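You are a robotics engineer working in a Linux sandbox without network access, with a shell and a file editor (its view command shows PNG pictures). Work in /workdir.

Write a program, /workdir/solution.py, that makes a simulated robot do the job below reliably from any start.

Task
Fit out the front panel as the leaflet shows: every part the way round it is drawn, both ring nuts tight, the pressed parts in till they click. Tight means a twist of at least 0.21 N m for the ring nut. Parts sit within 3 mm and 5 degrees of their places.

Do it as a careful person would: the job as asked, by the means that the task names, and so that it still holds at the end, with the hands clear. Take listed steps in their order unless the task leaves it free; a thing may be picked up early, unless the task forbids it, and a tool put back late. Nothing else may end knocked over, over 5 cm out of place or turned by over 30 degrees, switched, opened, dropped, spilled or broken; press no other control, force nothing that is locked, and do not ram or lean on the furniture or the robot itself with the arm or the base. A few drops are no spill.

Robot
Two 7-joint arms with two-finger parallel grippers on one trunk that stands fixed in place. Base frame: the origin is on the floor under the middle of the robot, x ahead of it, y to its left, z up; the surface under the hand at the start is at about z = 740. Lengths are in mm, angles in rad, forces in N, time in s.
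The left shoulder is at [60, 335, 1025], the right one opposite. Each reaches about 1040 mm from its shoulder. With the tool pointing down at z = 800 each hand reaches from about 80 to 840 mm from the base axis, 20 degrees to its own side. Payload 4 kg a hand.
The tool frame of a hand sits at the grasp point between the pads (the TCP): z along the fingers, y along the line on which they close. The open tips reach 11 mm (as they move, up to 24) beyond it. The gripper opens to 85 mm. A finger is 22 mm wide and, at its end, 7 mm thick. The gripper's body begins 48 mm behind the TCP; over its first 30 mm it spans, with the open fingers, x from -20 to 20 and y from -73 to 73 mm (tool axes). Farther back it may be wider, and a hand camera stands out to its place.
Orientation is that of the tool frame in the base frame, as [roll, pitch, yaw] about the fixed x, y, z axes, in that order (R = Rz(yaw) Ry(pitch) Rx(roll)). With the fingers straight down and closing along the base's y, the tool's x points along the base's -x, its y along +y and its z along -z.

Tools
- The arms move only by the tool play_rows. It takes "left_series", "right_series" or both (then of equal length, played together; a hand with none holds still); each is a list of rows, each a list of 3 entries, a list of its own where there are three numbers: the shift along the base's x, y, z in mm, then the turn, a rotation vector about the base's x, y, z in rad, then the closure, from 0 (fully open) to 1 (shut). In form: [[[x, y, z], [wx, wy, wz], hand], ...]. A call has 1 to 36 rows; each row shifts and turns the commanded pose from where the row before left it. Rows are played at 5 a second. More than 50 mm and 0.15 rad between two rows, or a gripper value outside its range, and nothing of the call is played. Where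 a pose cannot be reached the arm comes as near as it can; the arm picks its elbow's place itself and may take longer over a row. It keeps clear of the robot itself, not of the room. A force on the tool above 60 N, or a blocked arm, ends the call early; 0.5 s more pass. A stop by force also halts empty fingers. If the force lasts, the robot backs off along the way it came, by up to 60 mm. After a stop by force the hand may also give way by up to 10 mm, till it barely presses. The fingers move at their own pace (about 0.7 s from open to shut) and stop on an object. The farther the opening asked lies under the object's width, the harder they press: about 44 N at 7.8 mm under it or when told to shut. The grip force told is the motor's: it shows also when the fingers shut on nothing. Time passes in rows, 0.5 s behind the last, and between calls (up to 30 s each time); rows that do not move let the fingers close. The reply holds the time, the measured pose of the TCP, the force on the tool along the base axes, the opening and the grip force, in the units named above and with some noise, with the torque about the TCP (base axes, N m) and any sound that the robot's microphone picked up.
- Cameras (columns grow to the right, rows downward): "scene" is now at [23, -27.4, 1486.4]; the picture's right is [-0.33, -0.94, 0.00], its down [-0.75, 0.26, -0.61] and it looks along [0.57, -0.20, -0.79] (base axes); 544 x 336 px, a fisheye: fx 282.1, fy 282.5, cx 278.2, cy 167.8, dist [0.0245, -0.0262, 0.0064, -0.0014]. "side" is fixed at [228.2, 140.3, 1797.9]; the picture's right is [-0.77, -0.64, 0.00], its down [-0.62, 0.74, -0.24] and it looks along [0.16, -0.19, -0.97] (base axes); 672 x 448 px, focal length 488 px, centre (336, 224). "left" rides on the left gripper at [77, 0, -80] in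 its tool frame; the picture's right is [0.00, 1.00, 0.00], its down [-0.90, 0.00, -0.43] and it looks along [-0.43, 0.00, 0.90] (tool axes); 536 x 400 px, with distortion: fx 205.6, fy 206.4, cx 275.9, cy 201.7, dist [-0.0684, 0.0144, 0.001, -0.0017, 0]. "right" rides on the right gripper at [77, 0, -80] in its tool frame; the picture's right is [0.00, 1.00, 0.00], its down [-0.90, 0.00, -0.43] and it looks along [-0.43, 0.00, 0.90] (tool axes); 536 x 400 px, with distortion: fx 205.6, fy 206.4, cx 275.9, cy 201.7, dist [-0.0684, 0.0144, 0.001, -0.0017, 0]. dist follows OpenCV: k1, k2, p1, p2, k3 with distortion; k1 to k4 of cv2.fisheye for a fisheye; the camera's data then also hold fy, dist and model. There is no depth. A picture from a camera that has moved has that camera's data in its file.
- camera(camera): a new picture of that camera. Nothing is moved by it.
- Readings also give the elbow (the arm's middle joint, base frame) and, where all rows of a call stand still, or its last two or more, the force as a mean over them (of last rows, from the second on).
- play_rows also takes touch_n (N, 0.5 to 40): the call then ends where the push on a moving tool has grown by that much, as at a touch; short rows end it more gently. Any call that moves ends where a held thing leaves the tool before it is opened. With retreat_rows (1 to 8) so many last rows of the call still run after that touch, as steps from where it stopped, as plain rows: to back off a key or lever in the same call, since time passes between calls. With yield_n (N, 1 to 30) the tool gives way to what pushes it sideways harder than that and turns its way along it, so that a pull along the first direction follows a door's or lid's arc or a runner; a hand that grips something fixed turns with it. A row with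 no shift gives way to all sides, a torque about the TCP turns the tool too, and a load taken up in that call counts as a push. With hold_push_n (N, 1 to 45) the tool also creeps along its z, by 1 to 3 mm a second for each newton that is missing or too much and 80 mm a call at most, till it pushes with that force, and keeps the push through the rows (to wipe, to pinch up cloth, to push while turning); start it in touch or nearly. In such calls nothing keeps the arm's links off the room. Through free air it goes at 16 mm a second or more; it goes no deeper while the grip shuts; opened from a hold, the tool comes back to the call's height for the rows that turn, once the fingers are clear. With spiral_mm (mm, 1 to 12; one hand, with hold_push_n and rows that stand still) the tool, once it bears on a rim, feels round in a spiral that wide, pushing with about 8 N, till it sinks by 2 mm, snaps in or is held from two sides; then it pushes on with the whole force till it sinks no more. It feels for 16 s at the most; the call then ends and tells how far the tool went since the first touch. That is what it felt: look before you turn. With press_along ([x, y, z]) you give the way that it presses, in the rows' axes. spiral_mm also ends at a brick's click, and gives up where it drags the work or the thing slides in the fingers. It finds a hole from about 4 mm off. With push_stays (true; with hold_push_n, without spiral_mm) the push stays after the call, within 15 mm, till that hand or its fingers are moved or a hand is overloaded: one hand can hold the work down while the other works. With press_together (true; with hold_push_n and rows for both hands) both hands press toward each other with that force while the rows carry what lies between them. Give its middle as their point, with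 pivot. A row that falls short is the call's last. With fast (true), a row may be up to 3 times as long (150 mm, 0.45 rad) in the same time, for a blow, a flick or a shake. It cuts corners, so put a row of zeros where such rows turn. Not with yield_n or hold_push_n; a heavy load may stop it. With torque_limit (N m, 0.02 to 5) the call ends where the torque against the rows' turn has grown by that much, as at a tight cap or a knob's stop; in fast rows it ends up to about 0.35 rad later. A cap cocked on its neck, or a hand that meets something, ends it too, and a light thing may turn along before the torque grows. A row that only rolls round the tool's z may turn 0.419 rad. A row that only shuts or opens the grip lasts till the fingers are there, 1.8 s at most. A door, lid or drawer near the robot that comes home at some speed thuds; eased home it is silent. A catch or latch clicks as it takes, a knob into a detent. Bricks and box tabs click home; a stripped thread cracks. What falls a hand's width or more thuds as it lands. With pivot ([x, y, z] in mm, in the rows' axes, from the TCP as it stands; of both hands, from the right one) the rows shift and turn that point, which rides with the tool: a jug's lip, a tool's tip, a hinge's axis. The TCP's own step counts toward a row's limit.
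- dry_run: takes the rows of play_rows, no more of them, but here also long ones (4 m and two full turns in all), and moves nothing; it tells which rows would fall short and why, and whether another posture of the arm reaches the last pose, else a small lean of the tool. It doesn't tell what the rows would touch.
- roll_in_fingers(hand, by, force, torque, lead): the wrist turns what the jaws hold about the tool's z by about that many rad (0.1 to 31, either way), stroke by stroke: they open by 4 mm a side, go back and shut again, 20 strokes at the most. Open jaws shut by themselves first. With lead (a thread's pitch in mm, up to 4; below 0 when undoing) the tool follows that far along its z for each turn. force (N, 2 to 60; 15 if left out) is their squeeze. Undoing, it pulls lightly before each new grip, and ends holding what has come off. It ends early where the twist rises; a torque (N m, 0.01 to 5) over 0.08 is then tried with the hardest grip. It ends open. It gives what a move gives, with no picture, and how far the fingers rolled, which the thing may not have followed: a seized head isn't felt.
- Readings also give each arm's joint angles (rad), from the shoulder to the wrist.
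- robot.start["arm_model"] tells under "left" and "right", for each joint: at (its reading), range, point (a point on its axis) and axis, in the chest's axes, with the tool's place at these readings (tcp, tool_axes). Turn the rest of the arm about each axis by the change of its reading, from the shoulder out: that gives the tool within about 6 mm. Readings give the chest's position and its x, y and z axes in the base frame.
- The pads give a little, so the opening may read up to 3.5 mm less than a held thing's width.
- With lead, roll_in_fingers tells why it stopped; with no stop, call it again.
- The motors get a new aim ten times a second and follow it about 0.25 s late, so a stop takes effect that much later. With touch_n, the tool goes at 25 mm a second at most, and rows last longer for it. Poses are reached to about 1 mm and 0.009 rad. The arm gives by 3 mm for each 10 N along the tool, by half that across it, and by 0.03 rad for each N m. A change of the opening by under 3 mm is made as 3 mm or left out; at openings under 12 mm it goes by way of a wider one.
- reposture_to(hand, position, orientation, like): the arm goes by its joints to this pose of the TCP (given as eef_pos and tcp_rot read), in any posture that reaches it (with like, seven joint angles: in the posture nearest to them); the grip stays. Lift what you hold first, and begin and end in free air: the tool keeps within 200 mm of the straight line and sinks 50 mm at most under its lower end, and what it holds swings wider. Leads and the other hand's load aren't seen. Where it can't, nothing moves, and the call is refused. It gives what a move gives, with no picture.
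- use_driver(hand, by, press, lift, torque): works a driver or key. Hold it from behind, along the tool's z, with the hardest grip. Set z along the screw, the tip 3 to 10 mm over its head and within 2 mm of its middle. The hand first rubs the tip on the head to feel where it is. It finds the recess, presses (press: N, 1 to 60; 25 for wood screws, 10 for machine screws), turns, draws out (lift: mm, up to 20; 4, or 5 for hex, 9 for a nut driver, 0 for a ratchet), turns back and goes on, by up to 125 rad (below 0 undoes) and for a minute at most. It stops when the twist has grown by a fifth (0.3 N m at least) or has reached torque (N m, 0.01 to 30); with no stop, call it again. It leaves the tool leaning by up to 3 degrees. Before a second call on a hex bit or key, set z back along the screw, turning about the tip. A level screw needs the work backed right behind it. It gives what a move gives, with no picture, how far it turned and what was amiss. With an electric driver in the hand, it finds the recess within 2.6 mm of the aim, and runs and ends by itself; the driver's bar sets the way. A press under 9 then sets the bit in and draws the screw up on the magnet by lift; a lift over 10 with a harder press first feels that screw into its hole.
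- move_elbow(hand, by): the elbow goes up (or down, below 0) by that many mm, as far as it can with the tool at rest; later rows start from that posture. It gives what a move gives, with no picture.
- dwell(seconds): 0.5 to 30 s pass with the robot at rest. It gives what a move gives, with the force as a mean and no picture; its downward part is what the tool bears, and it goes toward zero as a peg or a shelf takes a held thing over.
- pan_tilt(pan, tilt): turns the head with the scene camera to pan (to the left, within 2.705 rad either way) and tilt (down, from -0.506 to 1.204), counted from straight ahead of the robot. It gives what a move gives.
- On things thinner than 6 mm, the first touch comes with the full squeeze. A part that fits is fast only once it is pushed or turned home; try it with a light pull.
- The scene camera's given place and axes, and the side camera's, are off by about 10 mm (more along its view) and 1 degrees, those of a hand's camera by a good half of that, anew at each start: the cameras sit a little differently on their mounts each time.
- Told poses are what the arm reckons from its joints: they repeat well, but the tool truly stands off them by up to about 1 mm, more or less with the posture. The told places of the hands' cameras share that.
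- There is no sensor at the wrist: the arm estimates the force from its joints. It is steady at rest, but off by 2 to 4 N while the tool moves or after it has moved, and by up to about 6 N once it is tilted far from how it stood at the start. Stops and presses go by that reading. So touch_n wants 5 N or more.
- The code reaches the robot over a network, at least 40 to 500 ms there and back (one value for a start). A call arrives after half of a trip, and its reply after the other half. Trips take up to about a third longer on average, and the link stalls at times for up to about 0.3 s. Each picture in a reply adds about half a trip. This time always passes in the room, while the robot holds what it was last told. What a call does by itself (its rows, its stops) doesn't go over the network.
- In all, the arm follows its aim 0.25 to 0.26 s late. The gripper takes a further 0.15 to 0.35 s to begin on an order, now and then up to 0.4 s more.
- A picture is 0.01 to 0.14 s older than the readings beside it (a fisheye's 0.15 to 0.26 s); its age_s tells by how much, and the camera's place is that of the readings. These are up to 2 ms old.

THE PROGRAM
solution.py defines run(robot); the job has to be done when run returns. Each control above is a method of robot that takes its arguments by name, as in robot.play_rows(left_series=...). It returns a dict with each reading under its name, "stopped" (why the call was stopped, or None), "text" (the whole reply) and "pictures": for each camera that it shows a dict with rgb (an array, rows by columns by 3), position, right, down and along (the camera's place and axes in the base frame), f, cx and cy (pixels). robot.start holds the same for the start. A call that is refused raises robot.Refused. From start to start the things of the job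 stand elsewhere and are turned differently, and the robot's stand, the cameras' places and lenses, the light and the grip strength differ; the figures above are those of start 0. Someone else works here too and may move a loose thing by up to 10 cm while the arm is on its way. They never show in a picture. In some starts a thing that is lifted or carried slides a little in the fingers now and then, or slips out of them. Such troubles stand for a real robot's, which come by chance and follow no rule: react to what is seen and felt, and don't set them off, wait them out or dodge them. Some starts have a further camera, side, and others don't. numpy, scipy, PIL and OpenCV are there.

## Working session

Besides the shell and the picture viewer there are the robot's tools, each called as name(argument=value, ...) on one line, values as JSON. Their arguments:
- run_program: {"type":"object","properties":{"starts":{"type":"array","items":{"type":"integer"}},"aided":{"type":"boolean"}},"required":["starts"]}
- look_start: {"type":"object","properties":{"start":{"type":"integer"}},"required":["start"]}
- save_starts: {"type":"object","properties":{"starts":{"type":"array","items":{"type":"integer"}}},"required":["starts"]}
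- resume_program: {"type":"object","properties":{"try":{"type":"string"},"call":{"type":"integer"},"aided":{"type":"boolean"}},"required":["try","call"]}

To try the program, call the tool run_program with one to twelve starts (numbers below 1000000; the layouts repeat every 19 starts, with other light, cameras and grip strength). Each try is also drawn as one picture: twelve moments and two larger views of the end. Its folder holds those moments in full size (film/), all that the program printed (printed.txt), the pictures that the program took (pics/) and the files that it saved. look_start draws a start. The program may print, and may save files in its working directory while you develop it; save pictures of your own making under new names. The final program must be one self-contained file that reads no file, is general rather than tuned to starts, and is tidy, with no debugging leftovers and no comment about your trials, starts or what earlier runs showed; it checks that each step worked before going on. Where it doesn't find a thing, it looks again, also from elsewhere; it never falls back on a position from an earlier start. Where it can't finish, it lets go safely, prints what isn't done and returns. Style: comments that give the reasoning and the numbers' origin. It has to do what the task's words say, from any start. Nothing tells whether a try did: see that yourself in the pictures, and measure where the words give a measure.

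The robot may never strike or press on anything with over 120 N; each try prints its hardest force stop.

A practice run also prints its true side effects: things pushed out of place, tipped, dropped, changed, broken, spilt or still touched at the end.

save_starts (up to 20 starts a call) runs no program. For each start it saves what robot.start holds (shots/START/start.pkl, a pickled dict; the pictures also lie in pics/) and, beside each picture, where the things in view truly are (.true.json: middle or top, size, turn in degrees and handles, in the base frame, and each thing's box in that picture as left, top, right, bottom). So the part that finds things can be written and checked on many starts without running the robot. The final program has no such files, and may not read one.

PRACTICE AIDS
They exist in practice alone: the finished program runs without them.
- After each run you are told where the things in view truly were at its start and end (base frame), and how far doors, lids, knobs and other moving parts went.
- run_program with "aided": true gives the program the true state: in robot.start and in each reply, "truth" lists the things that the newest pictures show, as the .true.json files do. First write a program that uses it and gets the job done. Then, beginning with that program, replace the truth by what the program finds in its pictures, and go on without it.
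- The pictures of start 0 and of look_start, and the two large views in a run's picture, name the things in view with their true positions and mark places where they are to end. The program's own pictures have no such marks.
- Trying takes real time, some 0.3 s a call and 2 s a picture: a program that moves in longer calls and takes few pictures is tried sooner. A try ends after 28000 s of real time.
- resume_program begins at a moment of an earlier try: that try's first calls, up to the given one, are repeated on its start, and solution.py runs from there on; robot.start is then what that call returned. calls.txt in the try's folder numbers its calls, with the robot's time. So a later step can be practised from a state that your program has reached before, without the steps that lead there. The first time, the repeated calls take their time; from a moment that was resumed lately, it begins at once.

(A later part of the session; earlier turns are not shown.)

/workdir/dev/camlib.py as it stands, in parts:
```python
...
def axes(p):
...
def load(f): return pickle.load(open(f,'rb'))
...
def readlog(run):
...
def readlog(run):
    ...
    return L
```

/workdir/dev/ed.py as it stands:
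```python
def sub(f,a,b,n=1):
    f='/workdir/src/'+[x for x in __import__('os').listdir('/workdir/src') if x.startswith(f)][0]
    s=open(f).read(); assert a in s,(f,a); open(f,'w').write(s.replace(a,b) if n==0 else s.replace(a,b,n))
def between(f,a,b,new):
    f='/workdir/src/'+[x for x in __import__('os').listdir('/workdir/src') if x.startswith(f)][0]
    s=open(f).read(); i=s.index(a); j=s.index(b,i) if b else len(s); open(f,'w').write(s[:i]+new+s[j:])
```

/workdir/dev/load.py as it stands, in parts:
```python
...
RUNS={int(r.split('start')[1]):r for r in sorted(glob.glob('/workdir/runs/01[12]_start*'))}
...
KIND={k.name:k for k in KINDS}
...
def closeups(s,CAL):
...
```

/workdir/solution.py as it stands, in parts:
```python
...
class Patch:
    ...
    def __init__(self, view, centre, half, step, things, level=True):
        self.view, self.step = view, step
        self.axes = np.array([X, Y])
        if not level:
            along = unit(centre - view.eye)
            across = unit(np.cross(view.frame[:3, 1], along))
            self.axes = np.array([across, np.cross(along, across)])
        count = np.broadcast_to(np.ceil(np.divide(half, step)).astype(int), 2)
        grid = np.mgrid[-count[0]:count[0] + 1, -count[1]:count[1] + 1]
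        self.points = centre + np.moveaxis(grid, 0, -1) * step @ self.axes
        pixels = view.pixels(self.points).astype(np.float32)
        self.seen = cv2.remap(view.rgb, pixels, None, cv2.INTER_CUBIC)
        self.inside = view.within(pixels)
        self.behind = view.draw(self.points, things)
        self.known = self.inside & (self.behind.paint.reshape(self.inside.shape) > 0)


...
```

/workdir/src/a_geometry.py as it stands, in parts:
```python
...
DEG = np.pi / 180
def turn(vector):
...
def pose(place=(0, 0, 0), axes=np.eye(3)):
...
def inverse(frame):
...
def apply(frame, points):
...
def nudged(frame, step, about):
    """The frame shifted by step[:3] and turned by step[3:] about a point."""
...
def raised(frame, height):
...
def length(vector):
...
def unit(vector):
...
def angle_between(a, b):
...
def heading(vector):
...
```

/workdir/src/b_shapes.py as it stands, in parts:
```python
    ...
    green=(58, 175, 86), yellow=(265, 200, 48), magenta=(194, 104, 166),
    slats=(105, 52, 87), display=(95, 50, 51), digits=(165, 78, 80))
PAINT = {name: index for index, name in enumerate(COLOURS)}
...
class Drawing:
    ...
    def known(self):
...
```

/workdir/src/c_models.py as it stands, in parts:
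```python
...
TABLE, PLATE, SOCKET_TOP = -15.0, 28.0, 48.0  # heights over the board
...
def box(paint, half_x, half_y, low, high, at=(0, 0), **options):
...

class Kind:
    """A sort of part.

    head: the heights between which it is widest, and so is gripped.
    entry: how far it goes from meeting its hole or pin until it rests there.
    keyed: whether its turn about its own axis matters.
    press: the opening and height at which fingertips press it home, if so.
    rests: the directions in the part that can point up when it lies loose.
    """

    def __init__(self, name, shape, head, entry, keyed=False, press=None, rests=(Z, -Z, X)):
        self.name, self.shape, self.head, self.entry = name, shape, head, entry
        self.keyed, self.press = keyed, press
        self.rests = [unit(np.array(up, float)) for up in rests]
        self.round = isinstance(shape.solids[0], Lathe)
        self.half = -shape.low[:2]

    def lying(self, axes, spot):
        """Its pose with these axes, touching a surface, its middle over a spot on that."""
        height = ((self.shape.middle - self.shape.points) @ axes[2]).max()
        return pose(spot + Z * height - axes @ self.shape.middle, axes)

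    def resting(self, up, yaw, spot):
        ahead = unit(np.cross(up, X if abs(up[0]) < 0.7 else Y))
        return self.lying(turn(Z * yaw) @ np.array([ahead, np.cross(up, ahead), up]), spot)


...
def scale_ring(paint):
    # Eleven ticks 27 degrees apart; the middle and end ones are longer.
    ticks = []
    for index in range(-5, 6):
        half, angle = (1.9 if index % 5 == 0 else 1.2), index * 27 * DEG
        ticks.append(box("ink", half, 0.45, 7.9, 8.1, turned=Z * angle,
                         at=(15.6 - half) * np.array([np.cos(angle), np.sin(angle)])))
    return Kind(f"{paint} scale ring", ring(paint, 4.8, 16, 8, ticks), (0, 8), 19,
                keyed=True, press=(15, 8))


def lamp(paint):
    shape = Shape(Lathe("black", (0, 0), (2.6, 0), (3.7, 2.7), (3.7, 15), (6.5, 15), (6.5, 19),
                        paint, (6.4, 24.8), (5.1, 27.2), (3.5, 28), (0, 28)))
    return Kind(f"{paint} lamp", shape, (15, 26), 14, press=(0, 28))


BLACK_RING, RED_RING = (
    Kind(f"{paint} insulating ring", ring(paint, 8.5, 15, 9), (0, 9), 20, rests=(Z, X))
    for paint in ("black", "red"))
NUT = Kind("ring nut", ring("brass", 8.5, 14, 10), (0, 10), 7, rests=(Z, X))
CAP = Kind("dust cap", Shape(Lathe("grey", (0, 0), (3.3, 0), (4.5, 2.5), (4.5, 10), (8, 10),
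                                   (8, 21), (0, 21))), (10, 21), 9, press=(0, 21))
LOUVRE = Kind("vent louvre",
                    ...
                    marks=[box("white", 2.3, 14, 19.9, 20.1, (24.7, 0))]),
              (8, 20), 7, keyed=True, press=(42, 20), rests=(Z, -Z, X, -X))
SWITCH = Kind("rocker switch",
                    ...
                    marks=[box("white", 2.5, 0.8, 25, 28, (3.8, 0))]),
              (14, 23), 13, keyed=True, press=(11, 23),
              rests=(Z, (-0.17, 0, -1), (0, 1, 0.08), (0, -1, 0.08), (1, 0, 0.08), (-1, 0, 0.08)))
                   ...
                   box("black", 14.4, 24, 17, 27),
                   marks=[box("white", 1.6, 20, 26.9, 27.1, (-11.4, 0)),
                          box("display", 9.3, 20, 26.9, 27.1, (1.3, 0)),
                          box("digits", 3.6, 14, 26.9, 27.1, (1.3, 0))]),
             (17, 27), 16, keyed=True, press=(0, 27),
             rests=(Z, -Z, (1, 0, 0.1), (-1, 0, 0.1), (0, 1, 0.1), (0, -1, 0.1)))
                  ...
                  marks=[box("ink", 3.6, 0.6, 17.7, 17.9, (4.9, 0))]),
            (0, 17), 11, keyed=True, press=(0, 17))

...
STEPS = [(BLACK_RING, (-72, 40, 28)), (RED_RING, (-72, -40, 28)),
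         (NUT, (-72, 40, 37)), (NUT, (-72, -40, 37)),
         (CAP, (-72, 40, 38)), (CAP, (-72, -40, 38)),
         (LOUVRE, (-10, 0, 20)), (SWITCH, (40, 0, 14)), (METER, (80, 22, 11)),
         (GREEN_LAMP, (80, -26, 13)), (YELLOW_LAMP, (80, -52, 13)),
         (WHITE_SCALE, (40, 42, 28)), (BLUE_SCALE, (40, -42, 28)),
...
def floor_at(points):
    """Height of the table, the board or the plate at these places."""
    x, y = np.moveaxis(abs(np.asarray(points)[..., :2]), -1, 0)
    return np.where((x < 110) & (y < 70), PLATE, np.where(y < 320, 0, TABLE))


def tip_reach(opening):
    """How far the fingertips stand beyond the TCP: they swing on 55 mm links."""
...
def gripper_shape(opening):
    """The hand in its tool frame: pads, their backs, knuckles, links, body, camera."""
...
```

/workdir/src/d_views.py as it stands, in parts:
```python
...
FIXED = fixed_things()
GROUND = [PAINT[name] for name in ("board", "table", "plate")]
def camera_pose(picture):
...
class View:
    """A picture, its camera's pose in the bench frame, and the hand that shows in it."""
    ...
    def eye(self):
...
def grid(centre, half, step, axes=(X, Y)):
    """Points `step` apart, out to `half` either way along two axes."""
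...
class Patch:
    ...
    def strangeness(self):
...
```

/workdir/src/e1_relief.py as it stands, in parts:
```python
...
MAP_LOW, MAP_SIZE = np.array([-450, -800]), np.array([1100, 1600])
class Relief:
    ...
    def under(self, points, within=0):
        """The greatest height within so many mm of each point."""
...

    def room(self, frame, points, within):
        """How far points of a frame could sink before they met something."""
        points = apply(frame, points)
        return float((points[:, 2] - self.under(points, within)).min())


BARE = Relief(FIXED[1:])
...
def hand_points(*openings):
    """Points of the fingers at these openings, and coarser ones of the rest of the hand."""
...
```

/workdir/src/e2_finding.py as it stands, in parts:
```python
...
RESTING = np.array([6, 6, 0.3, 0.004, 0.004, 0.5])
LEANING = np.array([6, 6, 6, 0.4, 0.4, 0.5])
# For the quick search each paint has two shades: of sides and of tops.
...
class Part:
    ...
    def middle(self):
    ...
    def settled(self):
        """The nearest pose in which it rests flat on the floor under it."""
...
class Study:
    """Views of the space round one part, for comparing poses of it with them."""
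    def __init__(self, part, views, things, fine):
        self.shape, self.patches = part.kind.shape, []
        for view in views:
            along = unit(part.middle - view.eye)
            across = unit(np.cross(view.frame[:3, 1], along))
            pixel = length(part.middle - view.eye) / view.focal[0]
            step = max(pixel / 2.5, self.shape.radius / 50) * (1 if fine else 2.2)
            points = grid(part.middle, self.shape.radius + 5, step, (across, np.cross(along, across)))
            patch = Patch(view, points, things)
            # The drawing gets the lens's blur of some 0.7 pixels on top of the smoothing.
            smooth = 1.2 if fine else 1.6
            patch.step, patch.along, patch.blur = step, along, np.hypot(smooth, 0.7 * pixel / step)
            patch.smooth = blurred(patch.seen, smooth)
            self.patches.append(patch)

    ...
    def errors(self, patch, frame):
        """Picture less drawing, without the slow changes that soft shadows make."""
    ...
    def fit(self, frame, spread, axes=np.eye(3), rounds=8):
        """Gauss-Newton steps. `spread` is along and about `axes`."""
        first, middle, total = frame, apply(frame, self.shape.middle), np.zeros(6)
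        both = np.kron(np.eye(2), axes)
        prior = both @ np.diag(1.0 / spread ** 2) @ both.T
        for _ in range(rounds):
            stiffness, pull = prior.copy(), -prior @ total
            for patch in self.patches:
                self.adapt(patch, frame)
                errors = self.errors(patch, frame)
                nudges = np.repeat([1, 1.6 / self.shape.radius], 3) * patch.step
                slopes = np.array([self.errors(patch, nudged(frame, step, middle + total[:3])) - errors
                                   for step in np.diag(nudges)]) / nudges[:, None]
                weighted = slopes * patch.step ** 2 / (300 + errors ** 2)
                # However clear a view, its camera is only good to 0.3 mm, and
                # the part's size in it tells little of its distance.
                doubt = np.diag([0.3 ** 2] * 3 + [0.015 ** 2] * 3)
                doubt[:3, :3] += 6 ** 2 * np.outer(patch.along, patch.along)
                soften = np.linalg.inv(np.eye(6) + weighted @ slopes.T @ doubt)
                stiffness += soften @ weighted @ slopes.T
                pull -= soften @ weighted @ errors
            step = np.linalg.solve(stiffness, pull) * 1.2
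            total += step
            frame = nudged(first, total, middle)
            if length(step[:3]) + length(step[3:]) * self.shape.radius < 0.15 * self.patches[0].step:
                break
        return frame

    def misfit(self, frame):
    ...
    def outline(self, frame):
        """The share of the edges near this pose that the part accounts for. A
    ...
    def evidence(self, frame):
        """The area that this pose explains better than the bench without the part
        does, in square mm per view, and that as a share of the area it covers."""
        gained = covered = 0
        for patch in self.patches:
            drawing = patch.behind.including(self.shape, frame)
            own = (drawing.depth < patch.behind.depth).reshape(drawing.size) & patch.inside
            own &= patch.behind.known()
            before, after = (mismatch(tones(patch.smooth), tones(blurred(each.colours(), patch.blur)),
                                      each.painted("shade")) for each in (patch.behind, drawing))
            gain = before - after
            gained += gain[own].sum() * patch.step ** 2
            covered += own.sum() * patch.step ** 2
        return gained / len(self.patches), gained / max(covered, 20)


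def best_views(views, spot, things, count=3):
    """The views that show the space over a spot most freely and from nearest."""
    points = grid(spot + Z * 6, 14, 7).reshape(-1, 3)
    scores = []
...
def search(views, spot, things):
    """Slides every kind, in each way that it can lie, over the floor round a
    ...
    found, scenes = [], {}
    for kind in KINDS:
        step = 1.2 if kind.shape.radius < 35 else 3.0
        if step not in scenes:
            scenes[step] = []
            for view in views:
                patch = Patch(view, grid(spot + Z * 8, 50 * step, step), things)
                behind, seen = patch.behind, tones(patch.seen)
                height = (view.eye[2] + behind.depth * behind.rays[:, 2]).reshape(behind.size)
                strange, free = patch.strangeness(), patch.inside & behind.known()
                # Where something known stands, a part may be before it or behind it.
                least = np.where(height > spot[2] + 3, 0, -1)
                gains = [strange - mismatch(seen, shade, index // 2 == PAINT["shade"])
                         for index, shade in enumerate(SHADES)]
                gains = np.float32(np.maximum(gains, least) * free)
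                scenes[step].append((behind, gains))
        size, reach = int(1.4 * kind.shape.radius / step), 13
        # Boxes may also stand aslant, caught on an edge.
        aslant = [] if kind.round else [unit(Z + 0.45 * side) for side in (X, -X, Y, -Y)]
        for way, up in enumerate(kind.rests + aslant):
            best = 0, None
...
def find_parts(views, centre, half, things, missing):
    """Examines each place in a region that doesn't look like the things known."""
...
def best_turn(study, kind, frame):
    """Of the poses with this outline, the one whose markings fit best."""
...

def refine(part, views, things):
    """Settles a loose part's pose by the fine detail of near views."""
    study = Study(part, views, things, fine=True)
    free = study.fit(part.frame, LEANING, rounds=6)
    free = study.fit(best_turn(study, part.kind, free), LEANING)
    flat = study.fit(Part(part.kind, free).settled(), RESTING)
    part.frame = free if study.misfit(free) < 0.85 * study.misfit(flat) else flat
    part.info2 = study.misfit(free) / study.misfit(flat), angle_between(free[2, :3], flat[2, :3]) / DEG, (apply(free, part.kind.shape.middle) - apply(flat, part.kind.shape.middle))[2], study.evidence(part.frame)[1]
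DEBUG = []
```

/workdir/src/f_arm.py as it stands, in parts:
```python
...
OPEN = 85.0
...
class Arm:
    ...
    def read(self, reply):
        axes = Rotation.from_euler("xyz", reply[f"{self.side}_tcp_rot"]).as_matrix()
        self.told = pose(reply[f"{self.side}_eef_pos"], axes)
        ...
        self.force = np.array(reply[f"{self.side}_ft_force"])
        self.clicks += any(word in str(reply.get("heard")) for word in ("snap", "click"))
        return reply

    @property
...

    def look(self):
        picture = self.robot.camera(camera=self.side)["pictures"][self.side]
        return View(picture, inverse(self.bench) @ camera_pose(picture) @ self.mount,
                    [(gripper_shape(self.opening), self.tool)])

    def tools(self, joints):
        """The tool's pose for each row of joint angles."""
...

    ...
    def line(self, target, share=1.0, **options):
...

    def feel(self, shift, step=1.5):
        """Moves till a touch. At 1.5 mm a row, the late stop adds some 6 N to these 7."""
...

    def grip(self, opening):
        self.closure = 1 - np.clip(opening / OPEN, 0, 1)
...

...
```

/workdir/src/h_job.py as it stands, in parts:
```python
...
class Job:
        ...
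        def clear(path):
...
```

View /workdir/v/a.png

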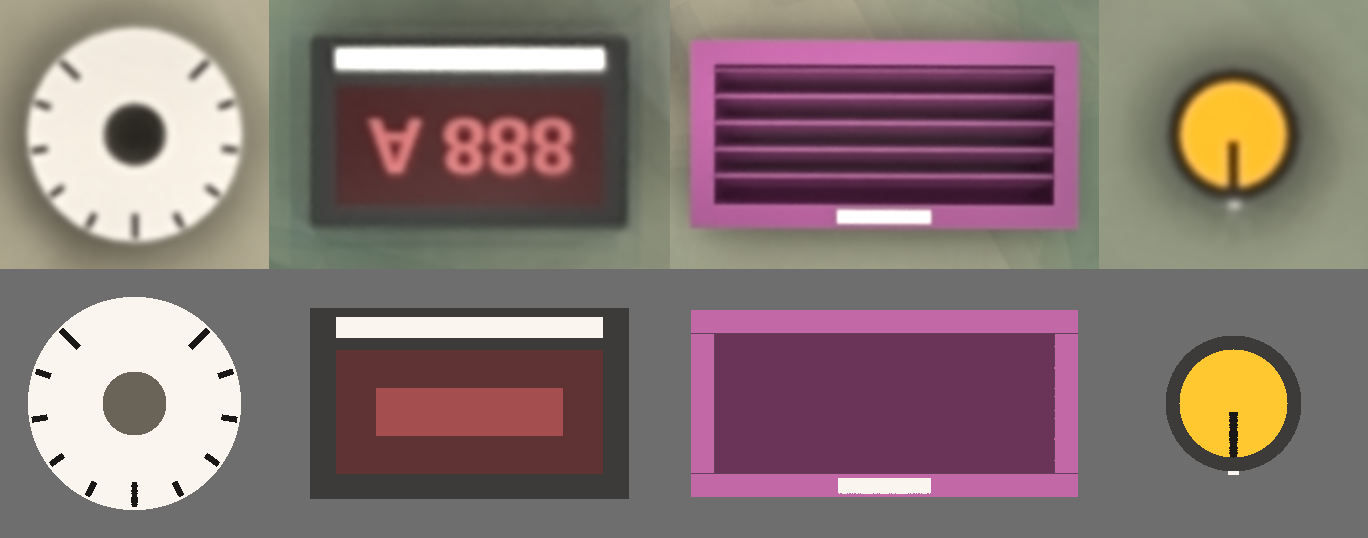

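```bash
cd /workdir; python - <<'E'
exec(open('/workdir/dev/ed.py').read())
between('c_','                   marks=[box("white", 1.6, 20','             (17, 27), 16','''                   marks=[box("white", 1.8, 20.2, 26.9, 27.1, (-11.4, 0)),
                          box("display", 9, 20.2, 26.9, 27.1, (1.8, 0)),
                          box("unknown", 3.8, 14.5, 26.9, 27.1, (1.7, 0))]),
''')
sub('b_',', digits=(165, 78, 80))',')')
sub('e2','own &= patch.behind.known()','own &= patch.behind.known() & drawing.known()')
E
export OMP_NUM_THREADS=1; python dev/t16.py "[(18,'meter'),(2,'meter'),(9,'meter'),(8,'meter'),(13,'meter'),(12,'meter'),(17,'meter'),(3,'meter')]"; cat > /tmp/d.py <<'E'
exec(open('dev/load.py').read())
CAL=load('dev/cal.pkl')
for t,views,g in closeups(3,CAL):
    if 'green' in t['name']:
        DEBUG.clear(); print(find_parts(views,t['c'],25,FIXED,Counter(k for k,_ in STEPS)),[d[0] for d in DEBUG])
        for sp,st,_ in DEBUG[:1]:
            for fl in(0,-15): print(sorted([(round(a),p.kind.name,round(p.tilt/DEG)) for a,p,_ in search(views,np.r_[sp[:2],fl],FIXED) if p])[-4:])
E
python /tmp/d.py
```

```text
18 current meter          ok       at [-18. 338.   7.] d [ 0.2  1.4 -0.1] tilt  20/ 25 dyaw   -3 4970.3250896718755 3374.3232963193364
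2 current meter          ok       at [  7. 342.   5.] d [ 0.7  0.6 -0.8] tilt  22/ 25 dyaw    2 6104.132092951172 1933.1178385605472
9 current meter          ok       at [-92. 368.  -2.] d [-0.5 -0.3 -0.1] tilt   5/  0 dyaw    1 6082.151075156251 2173.925413415039
8 current meter          ok       at [-135.  337.    6.] d [ 0.2 -0.4 -1. ] tilt  25/ 24 dyaw    4 6002.514276363282 4112.916640809082
13 current meter          ok       at [ -9. 341.   6.] d [ 0.7 -0.6  0.1] tilt  22/ 22 dyaw   -1 5145.97218901172 4671.248137699218
12 current meter          ok       at [-78. 338.   7.] d [-0.1  0.4  0.6] tilt  26/ 26 dyaw    0 2498.681179133789 2026.6346210185548
17 current meter          ok       at [-144.  314.   14.] d [ 0.1 -0.2  1. ] tilt   4/  0 dyaw   -1 7553.4204796523445 2864.4822535957032
3 current meter          ok       at [-12. 166.  15.] d [-2.2  0.5  0.2] tilt  10/  0 dyaw    0 2687.424222651856 3993.2606353447272
[] [array([-28., 314.,   0.]), array([-36., 328., -15.])]
[(29, 'green lamp', 180), (40, 'dust cap', 90), (77, 'yellow lamp', 90), (159, 'green lamp', 90)]
[(617, 'vent louvre', 24), (617, 'vent louvre', 24), (630, 'vent louvre', 24), (638, 'vent louvre', 24)]
```

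```bash
cd /workdir; python - <<'E'
exec(open('/workdir/dev/ed.py').read())
between('e2','                height = (view.eye[2]','                gains = [strange','''                strange, free = patch.strangeness(), patch.inside & behind.known()
                # Where something known stands, a part may be before it or behind it.
                least = np.where(np.isin(behind.paint, GROUND), -1, -0.2).reshape(behind.size)
''')
sub('e2','''            points = grid(part.middle, self.shape.radius + 5, step, (across, np.cross(along, across)))
''','''            axes = np.array([across, np.cross(along, across)])
            points = grid(part.middle, self.shape.radius + 5, step, axes)
            # Staggered by the golden ratio, so that no straight edge jumps a whole row at once.
            stagger = (np.arange(len(points))[:, None] * 0.618 % 1 - 0.5) * step
            points += stagger * axes[0] + (stagger * axes[1])[:, None]
''')
E
export OMP_NUM_THREADS=1; L="[(18,'meter'),(2,'meter'),(9,'meter'),(8,'meter'),(13,'meter'),(12,'meter'),(17,'meter'),(3,'meter')]"; python dev/t16.py "$L"
python - <<'E'
exec(open('/workdir/dev/ed.py').read())
between('e2','                nudges = np.repeat','                weighted = slopes','''                nudges = np.repeat([0.6, 1.2 / self.shape.radius], 3) * patch.step
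                slopes = np.array([self.errors(patch, nudged(frame, step, middle + total[:3]))
                                   - self.errors(patch, nudged(frame, -step, middle + total[:3]))
                                   for step in np.diag(nudges)]) / (2 * nudges[:, None])
''')
E
python dev/t16.py "$L"
```

```text
18 current meter          ok       at [-18. 338.   7.] d [-0.3  1.3 -0.5] tilt  20/ 25 dyaw   -2 4674.963190157227 3328.140263431641
2 current meter          ok       at [  7. 342.   5.] d [ 0.9  0.9 -1.2] tilt  20/ 25 dyaw    3 6173.806323726563 2550.7328859624026
9 current meter          ok       at [-91. 368.  -2.] d [-0.1  0.3  0.4] tilt   2/  0 dyaw    1 6060.640603640626 2432.817100199707
8 current meter          ok       at [-135.  337.    6.] d [ 0.1 -0.2 -1.1] tilt  24/ 24 dyaw    4 5825.541349230469 4209.57255159668
13 current meter          ok       at [ -9. 342.   7.] d [ 1.3 -0.4  0.6] tilt  22/ 22 dyaw    0 4971.470997164063 4527.492005970704
12 current meter          ok       at [-78. 338.   7.] d [-0.3  0.4  0.8] tilt  26/ 26 dyaw   -0 2542.7566078901373 2021.6519225419922
17 current meter          ok       at [-144.  314.   14.] d [ 0.1 -0.2  0.9] tilt   4/  0 dyaw   -1 7528.495671527344 2748.5938244926756
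3 current meter          ok       at [-11. 165.  15.] d [-1.5  0.3  0.1] tilt   7/  0 dyaw   -0 2544.951909023438 2852.4155233183596
18 current meter          ok       at [-18. 336.   7.] d [-0.3 -0.8  0.2] tilt  27/ 25 dyaw   -7 4674.963190157227 2158.7107851079104
2 current meter          ok       at [  6. 341.   6.] d [-0.1  0.4 -0.3] tilt  24/ 25 dyaw    1 6173.806323726563 1676.1058851489258
9 current meter          ok       at [-91. 368.  -2.] d [-0.   0.3  0.1] tilt   2/  0 dyaw    1 6060.640603640626 2401.356649429688
8 current meter          ok       at [-135.  337.    6.] d [ 0.  -0.3 -0.9] tilt  24/ 24 dyaw    4 5825.541349230469 4014.5448391655273
13 current meter          ok       at [ -9. 341.   7.] d [ 1.2 -0.5  0.6] tilt  22/ 22 dyaw    0 4971.470997164063 4458.603747788086
12 current meter          ok       at [-78. 338.   7.] d [-0.1  0.3  0.8] tilt  26/ 26 dyaw   -0 2542.7566078901373 1963.0889490629884
17 current meter          ok       at [-144.  314.   14.] d [-0.  -0.4  0.5] tilt   3/  0 dyaw   -1 7528.495671527344 2551.133510384766
3 current meter          ok       at [-10. 165.  15.] d [0.1 0.  0. ] tilt   1/  0 dyaw   -0 2544.951909023438 1954.59681459375
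```

```bash
cd /workdir; python - <<'E'
exec(open('/workdir/dev/ed.py').read())
between('e2','def refine(',None,'''def refine(part, views, things):
    """Settles a part's pose by the fine detail of near views. A pose with more
    freedom always fits a little better, so it is only taken if it fits clearly so."""
    study = Study(part, views, things, fine=True)
    free = study.fit(part.frame, LEANING, rounds=4)
    free = study.fit(best_turn(study, part.kind, free), LEANING)
    flat = Part(part.kind, free).settled()
    height = (apply(free, study.shape.middle) - apply(flat, study.shape.middle))[2]
    choices = [(1.1, study.fit(raised(flat, height), RAISED))]
    if abs(height) < 4:
        choices.append((1.0, study.fit(flat, RESTING)))
    if angle_between(free[2, :3], flat[2, :3]) > 7 * DEG:
        choices.append((1.25, free))
    part.frame = min(choices, key=lambda choice: choice[0] * study.misfit(choice[1]))[1]
    part.belief = study.belief(part.frame)
DEBUG = []
''')
sub('e2','LEANING = np.array([6, 6, 6, 0.4, 0.4, 0.5])','RAISED = np.array([6, 6, 6, 0.004, 0.004, 0.5])\nLEANING = np.array([6, 6, 6, 0.4, 0.4, 0.5])')
sub('e2','''        return gained / len(self.patches), gained / max(covered, 20)
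''','''        return gained / len(self.patches), gained / max(covered, 20)

    def belief(self, frame):
        """About 0.4 to 0.9 for a part that is there, under 0.15 for one that isn't."""
        return self.evidence(frame)[1] * max(0.3 + self.outline(frame), 0)
''')
between('e1','    def room(','BARE =','''    def room(self, frame, points, within, shifts=0 * Z):
        """How far points of a frame could sink before they met something; one
        value for each of the shifts."""
        points = apply(frame, points) + shifts[..., None, :]
        return (points[..., 2] - self.under(points, within)).min(-1)


''')
between('c_','class Kind:','    def lying(','''class Kind:
    """A sort of part.

    head: the heights between which it is widest, and so is gripped.
    entry: how high over its final place it meets its hole or pin.
    proud: how high it rests there until it is pressed or screwed home.
    keyed: whether its turn about its own axis matters.
    press: the opening and height at which fingertips press it home, if so.
    rests: the directions in the part that can point up when it lies loose.
    """

    def __init__(self, name, shape, head, entry, proud=1, keyed=False, press=None, rests=(Z, -Z, X)):
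        self.name, self.shape, self.head = name, shape, head
        self.entry, self.proud, self.keyed, self.press = entry, proud, keyed, press
        self.rests = [unit(np.array(up, float)) for up in rests]
        self.round = isinstance(shape.solids[0], Lathe)
        self.half = -shape.low[:2]

''')
sub('c_','ticks), (0, 8), 19,','ticks), (0, 8), 20,')
sub('c_','(15, 26), 14,','(15, 26), 15,')
sub('c_','(0, 9), 20, rests','(0, 9), 20, 0, rests')
sub('c_','(0, 10), 7, rests','(0, 10), 11, 4, rests')
sub('c_','(10, 21), 9,','(10, 21), 10,')
sub('c_','(8, 20), 7,','(8, 20), 8,')
sub('c_','(14, 23), 13,','(14, 23), 14,')
sub('c_','(17, 27), 16,','(17, 27), 17,')
sub('c_','(0, 17), 11,','(0, 17), 12,')
sub('c_','''    return np.where((x < 110) & (y < 70), PLATE, np.where(y < 320, 0, TABLE))''','''    return np.where((x < 110) & (y < 70), PLATE, np.where(y < 320, 0.0, TABLE))''')
sub('f_','''        self.clicks += any(word in str(reply.get("heard")) for word in ("snap", "click"))
        return reply
''','''        return self.listen(reply)

    def listen(self, reply):
        self.clicks += any(word in str(reply.get("heard")) for word in ("snap", "click"))
        return reply
''')
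between('f_','    def look(self)','    def tools(','''    def look(self):
        picture = self.listen(self.robot.camera(camera=self.side))["pictures"][self.side]
        return View(picture, inverse(self.bench) @ camera_pose(picture) @ self.mount,
                    [(gripper_shape(self.opening), self.tool)])

''')
between('f_','    def feel(','    def grip(','''    def feel(self, target, step=1.5):
        """Moves toward a pose till a touch, and tells of one. The estimate is off by up
        to 4 N in motion; at 1.5 mm a row, the late stop adds some 6 N to these 7."""
        return self.line(target, step=step, touch_n=7)

''')
E
cat > src/g_plans.py <<'E'


# --------------------------------------------------------------------------
# Planning one move of a part: which hand, which grip, and where to let go.
# A part that lies on its side is gripped aslant, so that a quarter turn about
# the closing line stands it up; one on its head takes two such turns.
# --------------------------------------------------------------------------
LEANS = np.array([0, 15, -15, 30, -30, 37, -37, 45, -45, 55, -55]) * DEG
STEEPEST = 58 * DEG  # beyond this the gripper's body meets the floor
TIP_ROOM = 1.2  # under the fingertips: the arm is true to about 1 mm
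RELEASE_GAP = 2.5
# Places of the fingertips about the part's head: sideways and downward.
OFFSETS = np.mgrid[-12:12.1:1.5, -8:14:0.6].reshape(2, -1).T


class Hold:
    """A line on which the fingers close, and what the pads should cover, in the part's axes.

    An exact hold takes the head squarely, so that the part's pose in the hand is
    known. A rough one takes it as it lies, to get it out of a tight spot.
    """

    def __init__(self, kind, line, exact):
        self.line, self.exact = line, exact
        if exact:
            self.width = 2 * (kind.half[0] if kind.round else abs(line[:2]) @ kind.half)
            self.contacts = np.array([Z * height + np.cross(line, Z) * side
                                      for height in np.linspace(*kind.head, 21)[1::2]
                                      for side in ((0,) if kind.round else (-5, 0, 5))])
            self.centre, self.cost = self.contacts.mean(0), 0
        else:
            points, along = kind.shape.points, kind.shape.points @ line
            ends = [points[abs(along - end) < 1] for end in (along.min(), along.max())]
            self.width, self.contacts = np.ptp(along), np.vstack(ends)
            self.centre = (ends[0].mean(0) + ends[1].mean(0)) / 2
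            # Taken askew, the part twists as the fingers shut.
            self.cost = 1.5 + 3 * abs(line[2]) * length(line[:2])


def holds(part, rough):
    kind, up = part.kind, part.frame[2, :3]
    around = [turn(Z * step * 15 * DEG) @ X for step in range(24)]
    lines = [turn(Z * heading(up)) @ line for line in around] if kind.round else around[::6]
    found = [Hold(kind, line, True) for line in lines if abs(line @ up) < 0.47]
    if rough:
        level = turn(Z * heading(part.frame[:, 2]))
        found += [Hold(kind, level @ line @ part.frame[:3, :3], False) for line in around]
    return [hold for hold in found if hold.width < OPEN - 12]


class Move:
    """`grasp` is the tool's pose in the part's frame. The part is let go `drop` over `goal`."""

    def __init__(self, part, purpose, arm, hold, opening, grasp, goal, drop, cost):
        self.part, self.purpose, self.arm, self.hold = part, purpose, arm, hold
        self.opening, self.grasp, self.goal, self.drop, self.cost = opening, grasp, goal, drop, cost


class Planner:
    def __init__(self, arms, relief, seat, failed):
        """`relief` lacks the part itself. `failed` lists tool poses of grips that went wrong."""
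        self.arms, self.relief, self.seat, self.failed = arms, relief, seat, failed
        self.strains, self.prospects = {}, {}

    def plan(self, part, look_ahead=True):
        """The move that gets the part farthest, or None."""
        if part.tilt > 125 * DEG:
            purposes = ["lay"]
        elif part.kind.keyed and part.tilt > 7 * DEG:
            purposes = ["stand"]
        else:
            purposes = ["fit"]
        for purpose in purposes + ["shift"] * look_ahead:
            move = self.cheapest(part, purpose, look_ahead and purpose in ("lay", "shift"))
            if move:
                return move
        return None

    def strain(self, arm, tool):
        key = arm, tuple(np.round(tool[:3] * (8, 8, 8, 0.1)).ravel())
        if key not in self.strains:
            self.strains[key] = arm.strain(tool)
        return self.strains[key]

    def free_spots(self, part):
        """Three spots of bare board with room all round, near the part."""
        room = cv2.distanceTransform(np.uint8(self.relief.heights == 0), cv2.DIST_L2, 5)
        spots = grid(-30 * X, (110, 280), 10).reshape(-1, 3)
        room = room[tuple((spots[:, :2] - MAP_LOW).astype(int).T)] - part.kind.shape.radius
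        scores = np.minimum(room, 40) - 0.04 * np.linalg.norm(spots - part.middle, axis=1)
        scores[room < 12] = -np.inf
        chosen = []
        while len(chosen) < 3 and scores.max() > -np.inf:
            chosen.append(spots[scores.argmax()])
            scores[np.linalg.norm(spots - chosen[-1], axis=1) < 90] = -np.inf
        return chosen

    def goals(self, part, purpose, hold, spots):
        """Poses to bring the part to, each with a cost."""
        kind = part.kind
        if purpose == "fit":
            return [(pose(self.seat, turn(Z * yaw * DEG)), 0)
                    for yaw in range(0, 1 if kind.keyed else 360, 15)]
        ups = {"stand": [Z], "lay": [np.cross(hold.line, Z), np.cross(Z, hold.line)],
               "shift": [part.frame[2, :3]]}[purpose]
        attitudes = [Part(kind, kind.resting(up, 0, 0 * Z)).settled()[:3, :3] for up in ups]
        return [(kind.lying(turn(Z * yaw * DEG) @ axes, spot), 0.25 * rank) for axes in attitudes
                for rank, spot in enumerate(spots) for yaw in range(0, 360, 30)]

    def cheapest(self, part, purpose, look_ahead):
        """Tries the grips and goals in the order of what they cost at the least."""
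        up, spots = part.frame[2, :3], [] if purpose == "fit" else self.free_spots(part)
        choices = []
        for hold in holds(part, rough=purpose == "shift"):
            goals = self.goals(part, purpose, hold, spots)
            down = unit(hold.line * (hold.line @ up) - up)
            for lean in LEANS[:5 if purpose == "shift" else None]:
                along = turn(hold.line * lean) @ down
                tips = pose(hold.centre, np.array([np.cross(hold.line, along), hold.line, along]).T)
                start = part.frame @ tips
                for arm in self.arms:
                    cost = (hold.cost + 2 * abs(hold.line @ up) + 0.8 * lean ** 2
                            + self.strain(arm, start @ pose(-Z * 20))
                            + sum(2 * (side is arm and tool[:3, :3].ravel() @ start[:3, :3].ravel() > 2.85)
                                  for side, tool in self.failed))
                    for goal, extra in goals if cost < np.inf else []:
                        end = goal @ tips
                        slant = np.arccos(np.clip(-end[2, 2], -1, 1))
                        if slant < STEEPEST:
                            turned = 3 - end[:3, :3].ravel() @ start[:3, :3].ravel()
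                            choices.append((cost + extra + 1.1 * slant ** 2 + 0.06 * turned,
                                            arm, hold, tips, down, goal))
        best, picks = None, {}
        for cost, arm, hold, tips, down, goal in sorted(choices, key=lambda choice: choice[0]):
            if best and cost >= best.cost:
                break
            if id(tips) not in picks:
                picks[id(tips)] = self.ways_to_pick(part, hold, tips, down)
            if not picks[id(tips)]:
                continue
            cost += self.strain(arm, goal @ tips @ pose(-Z * 20))
            for opening, grasp, shifts, costs in picks[id(tips)]:
                if best and cost + costs.min() >= best.cost or cost == np.inf:
                    continue
                move = self.way_to_leave(Move(part, purpose, arm, hold, opening, grasp, goal, 0, cost),
                                         shifts, costs)
                if move and (not best or move.cost < best.cost) and (not look_ahead or self.leads_on(move)):
                    best = move
        return best

    def ways_to_pick(self, part, hold, tips, down):
        """For a wide and a narrow opening: the shifts of this grip with which the
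        pads cover enough of the part and the fingers are clear, and their costs."""
        shifts = OFFSETS @ np.array([np.cross(hold.line, down), down])
        x, _, z = np.moveaxis(apply(inverse(tips), hold.contacts - shifts[:, None]), -1, 0)
        cover = np.clip((np.minimum(11 - abs(x), -z) - 0.5) / 2, 0, 1).mean(1)
        costs = 3 * np.maximum(0.65 - cover, 0) + 0.02 * abs(x.mean(1))
        enough = cover > (0.33 if hold.exact else 0.6)
        shifts, costs = shifts[enough], costs[enough]
        grasp, ways = tips @ pose(-Z * tip_reach(hold.width)), []
        for gap, extra in ((5, 0), (RELEASE_GAP, 0.7)):
            opening = round(hold.width + 2 * gap)
            fingers = hand_points(round(hold.width), opening)[0]
            room = np.min([self.relief.room(part.frame @ pose(-down * back) @ grasp, fingers, 2,
                                            shifts @ part.frame[:3, :3].T)
                           for back in ((0,) if down @ part.frame[2, :3] < -0.99 else (0, 8, 16))], 0)
            clear = room > TIP_ROOM
            if clear.any():
                ways.append((opening, grasp, shifts[clear],
                             (costs + extra + 0.15 * np.maximum(2.4 - room, 0))[clear]))
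        return ways

    def way_to_leave(self, move, shifts, costs):
        """Completes the move with the best of these shifts that also leaves room at its goal."""
        kind, width = move.part.kind, round(move.hold.width)
        leaving = hand_points(width, width + 2 * RELEASE_GAP)
        room = self.relief.room(move.goal @ move.grasp, leaving[0], 2, shifts @ move.goal[:3, :3].T)
        drops = np.maximum(TIP_ROOM - room, 0)
        # A plain part finds its way from 5.5 mm inside its hole. A keyed one is
        # taken all the way, and no loose part falls more than 4 mm.
        most = 4 if move.purpose != "fit" else 0.5 if kind.keyed else kind.entry - 5.5
        costs = np.where(drops <= most, costs + 0.1 * drops + 0.1 * np.maximum(2.4 - room, 0) * (drops == 0), np.inf)
        index = costs.argmin()
        move.grasp, move.drop = pose(shifts[index]) @ move.grasp, drops[index]
        move.cost += costs[index]
        for frame, (fingers, body) in ((move.part.frame, hand_points(width, move.opening)),
                                       (raised(move.goal, move.drop), leaving)):
            tool = frame @ move.grasp
            if move.cost == np.inf or self.relief.room(tool, body, 7) < 4 or move.arm.strain(tool) == np.inf:
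                return None
            move.cost += 0.3 * (self.relief.room(tool, fingers, 4) < 0.5)
        return move

    def leads_on(self, move):
        key = move.goal.round(1).tobytes()
        if key not in self.prospects:
            onward = Planner(self.arms, self.relief, self.seat, [])
            self.prospects[key] = bool(onward.plan(Part(move.part.kind, move.goal), look_ahead=False))
        return self.prospects[key]
E
cat > dev/t18.py <<'E'
exec(open('dev/load.py').read())
CAL=load('dev/cal.pkl')
class Fake:
    def __init__(s,st): s.start=st
def tell(m):
    a=m.part.frame@m.grasp; b=m.goal@m.grasp; f=lambda t:(round(np.arccos(-t[2,2].clip(-1,1))/DEG),round(heading(t[:,0])/DEG))
    return '%s %s %s w%.0f o%d lean/yaw %s>%s drop %.1f cost %.2f goal %s'%(m.purpose,m.arm.side[0],'exact' if m.hold.exact else 'ROUGH',m.hold.width,m.opening,f(a),f(b),m.drop,m.cost,m.goal[:2,3].round() if m.purpose!='fit' else '')
if __name__=='__main__':
  for s in map(int,sys.argv[1:]):
    st=readlog(RUNS[s])[0][2]; arms=[Arm(Fake(st),h) for h in('left','right')]
    for a in arms: a.bench=CAL[s,a.side][0]
    loose=[Part(KIND[n],f) for n,f in pickle.load(open(f'dev/found{s}.pkl','rb'))]; fitted=[]
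    for p in loose:
        f=p.settled()
        if angle_between(f[2,:3],p.frame[2,:3])<.1: p.frame=f
        if 'scale' in p.kind.name and p.tilt>2: p.frame=p.kind.resting(Z,0,p.middle*(1,1,0))
    for kind,seat in STEPS:
        c=[p for p in loose if p.kind is kind]
        if not c: print(s,'no',kind.name); continue
        p=c[0]; loose.remove(p); rel=Relief([(q.kind.shape,q.frame) for q in loose+fitted],BARE); out=[]; t0=time.time(); at=p.middle.round(); tl=p.tilt/DEG
        for i in range(5):
            m=Planner(arms,rel,np.array(seat,float),[]).plan(p)
            if not m: out.append('NONE'); break
            out.append(tell(m)); p=Part(kind,m.goal)
            if m.purpose=='fit': break
        if len(out)>1 or not m or m.cost>1.5 or len(sys.argv)==2 or time.time()-t0>4: print(s,kind.name,at,round(tl),'%.1fs'%(time.time()-t0),' | '.join(out),flush=True)
        fitted.append(Part(kind,pose(seat)))
E
export OMP_NUM_THREADS=1; python dev/t18.py 0
```

```text
0 black insulating ring [ -78. -162.    5.] 0 2.1s fit l exact w30 o40 lean/yaw (0, -153)>(0, -153) drop 0.0 cost 0.20 goal 
0 red insulating ring [ -82. -222.    5.] 0 1.7s fit r exact w30 o40 lean/yaw (0, 24)>(0, 30) drop 0.0 cost 0.20 goal 
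0 ring nut [   5. -285.    5.] 0 0.8s fit r exact w28 o38 lean/yaw (0, -14)>(0, -13) drop 0.0 cost 0.11 goal 
0 ring nut [ -75. -285.    5.] 0 0.8s fit r exact w28 o38 lean/yaw (0, 33)>(0, 34) drop 0.0 cost 0.11 goal 
0 dust cap [-146.   98.    8.] 90 16.7s shift l exact w16 o26 lean/yaw (0, 65)>(0, -30) drop 0.0 cost 0.38 goal [-139. -125.] | fit r exact w16 o26 lean/yaw (55, 150)>(35, 150) drop 4.0 cost 2.56 goal 
0 dust cap [-112.  334.   -7.] 90 6.5s shift l exact w16 o26 lean/yaw (0, 88)>(0, 0) drop 0.0 cost 0.54 goal [ 90. 270.] | fit r exact w16 o26 lean/yaw (55, 0)>(35, 0) drop 4.0 cost 2.51 goal 
0 vent louvre [ 77. 160.  10.] 0 0.1s fit l exact w56 o66 lean/yaw (0, 107)>(0, 90) drop 0.0 cost 0.01 goal 
0 rocker switch [ 16. 274.   7.] 85 0.3s stand l exact w21 o31 lean/yaw (55, 51)>(30, 60) drop 0.0 cost 1.48 goal [ 70. 260.] | fit l exact w15 o25 lean/yaw (0, -30)>(0, 0) drop 0.1 cost 0.03 goal 
0 current meter [-153.  205.   14.] 0 0.2s fit r exact w29 o39 lean/yaw (0, 104)>(0, -90) drop 0.2 cost 0.26 goal 
0 green lamp [-63. 370.  -9.] 90 0.7s fit l exact w13 o23 lean/yaw (37, 49)>(53, -90) drop 9.0 cost 3.06 goal 
0 yellow lamp [ 49. -99.   6.] 90 2.4s shift r exact w13 o23 lean/yaw (15, 2)>(15, 0) drop 0.0 cost 0.21 goal [  24. -140.] | fit r exact w13 o23 lean/yaw (37, 180)>(53, 120) drop 9.0 cost 3.21 goal 
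0 white scale ring [  85. -145.    4.] 0 1.0s fit r exact w32 o42 lean/yaw (0, 75)>(0, 165) drop 0.0 cost 0.42 goal 
0 blue scale ring [  70. -234.    4.] 0 1.0s fit r exact w32 o42 lean/yaw (0, 75)>(0, 165) drop 0.0 cost 0.42 goal 
0 pointer knob [-41. 106.   9.] 0 0.6s fit l exact w20 o30 lean/yaw (0, -81)>(0, -6) drop 0.0 cost 0.09 goal 
0 pointer knob [  55. -352.   -6.] 180 5.5s lay r exact w20 o30 lean/yaw (55, 38)>(35, 60) drop 1.9 cost 1.69 goal [  64. -252.] | stand r exact w20 o30 lean/yaw (55, 60)>(35, 50) drop 3.5 cost 1.81 goal [  60. -260.] | fit r exact w20 o30 lean/yaw (0, -15)>(0, -15) drop 0.0 cost 0.00 goal 
```

```bash
cd /workdir; cat > /tmp/d.py <<'E'
__name__='x'
exec(open('dev/t18.py').read())
s=0; st=readlog(RUNS[s])[0][2]; arms=[Arm(Fake(st),h) for h in('left','right')]
for a in arms: a.bench=CAL[s,a.side][0]
for idx in (4,9,10):
  kind,seat=STEPS[idx]; rel=Relief([(k.shape,pose(p)) for k,p in STEPS[:idx]],BARE)
  p=Part(kind,kind.resting(X,0,np.array([0,-200.,0]))); p=Part(kind,kind.resting(X,np.pi/2-heading(p.frame[:,2])+np.pi,np.array([0,-200.,0]))); print(kind.name,p.frame[:3,2])
  for L in (37,45,55,60):
    LEANS=np.array([L,-L])*DEG
    P=Planner(arms,rel,np.array(seat,float),[]); m=P.cheapest(p,'fit',False)
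    if m:
        tips=m.grasp@pose(Z*tip_reach(m.hold.width)); x,_,z=apply(inverse(tips),m.hold.contacts).T
        print(L,tell(m),'strain',m.arm.strain(p.frame@m.grasp),m.arm.strain(m.goal@m.grasp),'cover',np.clip((np.minimum(11-abs(x),-z)-.5)/2,0,1).mean().round(2),apply(tips,[[11,0,0],[-11,0,0]]).round(1).tolist())
    else: print(L,None)
E
OMP_NUM_THREADS=1 python /tmp/d.py
```

```text
dust cap [-0. -1.  0.]
37 None
45 None
55 fit r exact w16 o26 lean/yaw (55, 90)>(35, 90) drop 4.0 cost 2.51 goal  strain 0.00038914313933860673 0.00038914313933860673 cover 0.44 [[11.6, -0.0, 6.2], [-6.4, 0.0, 18.8]]
60 fit r exact w16 o26 lean/yaw (60, 90)>(30, 105) drop 3.2 cost 2.43 goal  strain 0.00038914313933860673 0.00038914313933860673 cover 0.45 [[12.7, -0.0, 7.0], [-6.3, 0.0, 18.0]]
green lamp [-0. -1.  0.]
37 fit r exact w13 o23 lean/yaw (37, -90)>(53, 120) drop 9.0 cost 3.07 goal  strain 0.00038914313933860673 0.00038914313933860673 cover 0.51 [[-5.2, 0.0, 24.8], [8.0, -0.0, 7.2]]
45 fit r exact w13 o23 lean/yaw (45, -90)>(45, 120) drop 9.5 cost 2.96 goal  strain 0.00038914313933860673 0.00038914313933860673 cover 0.54 [[-5.2, 0.0, 22.3], [10.4, -0.0, 6.7]]
55 fit r exact w13 o23 lean/yaw (55, -90)>(35, -90) drop 8.0 cost 2.65 goal  strain 0.00038914313933860673 0.13168996698240976 cover 0.58 [[-5.2, 0.0, 20.8], [12.8, -0.0, 8.2]]
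60 fit r exact w13 o23 lean/yaw (60, 90)>(30, 90) drop 7.2 cost 2.44 goal  strain 0.00038914313933860673 0.00038914313933860673 cover 0.61 [[13.9, -0.0, 9.0], [-5.1, 0.0, 20.0]]
yellow lamp [-0. -1.  0.]
37 fit r exact w13 o23 lean/yaw (37, -90)>(53, 45) drop 9.0 cost 3.07 goal  strain 0.00038914313933860673 0.013279273369323634 cover 0.51 [[-5.2, 0.0, 24.8], [8.0, -0.0, 7.2]]
45 fit r exact w13 o23 lean/yaw (45, -90)>(45, 45) drop 9.5 cost 2.95 goal  strain 0.00038914313933860673 0.00038914313933860673 cover 0.54 [[-5.2, 0.0, 22.3], [10.4, -0.0, 6.7]]
55 fit r exact w13 o23 lean/yaw (55, -90)>(35, 30) drop 8.0 cost 2.68 goal  strain 0.00038914313933860673 0.00038914313933860673 cover 0.58 [[-5.2, 0.0, 20.8], [12.8, -0.0, 8.2]]
60 fit r exact w13 o23 lean/yaw (60, 90)>(30, -135) drop 7.2 cost 2.54 goal  strain 0.00038914313933860673 0.00038914313933860673 cover 0.61 [[13.9, -0.0, 9.0], [-5.1, 0.0, 20.0]]
```

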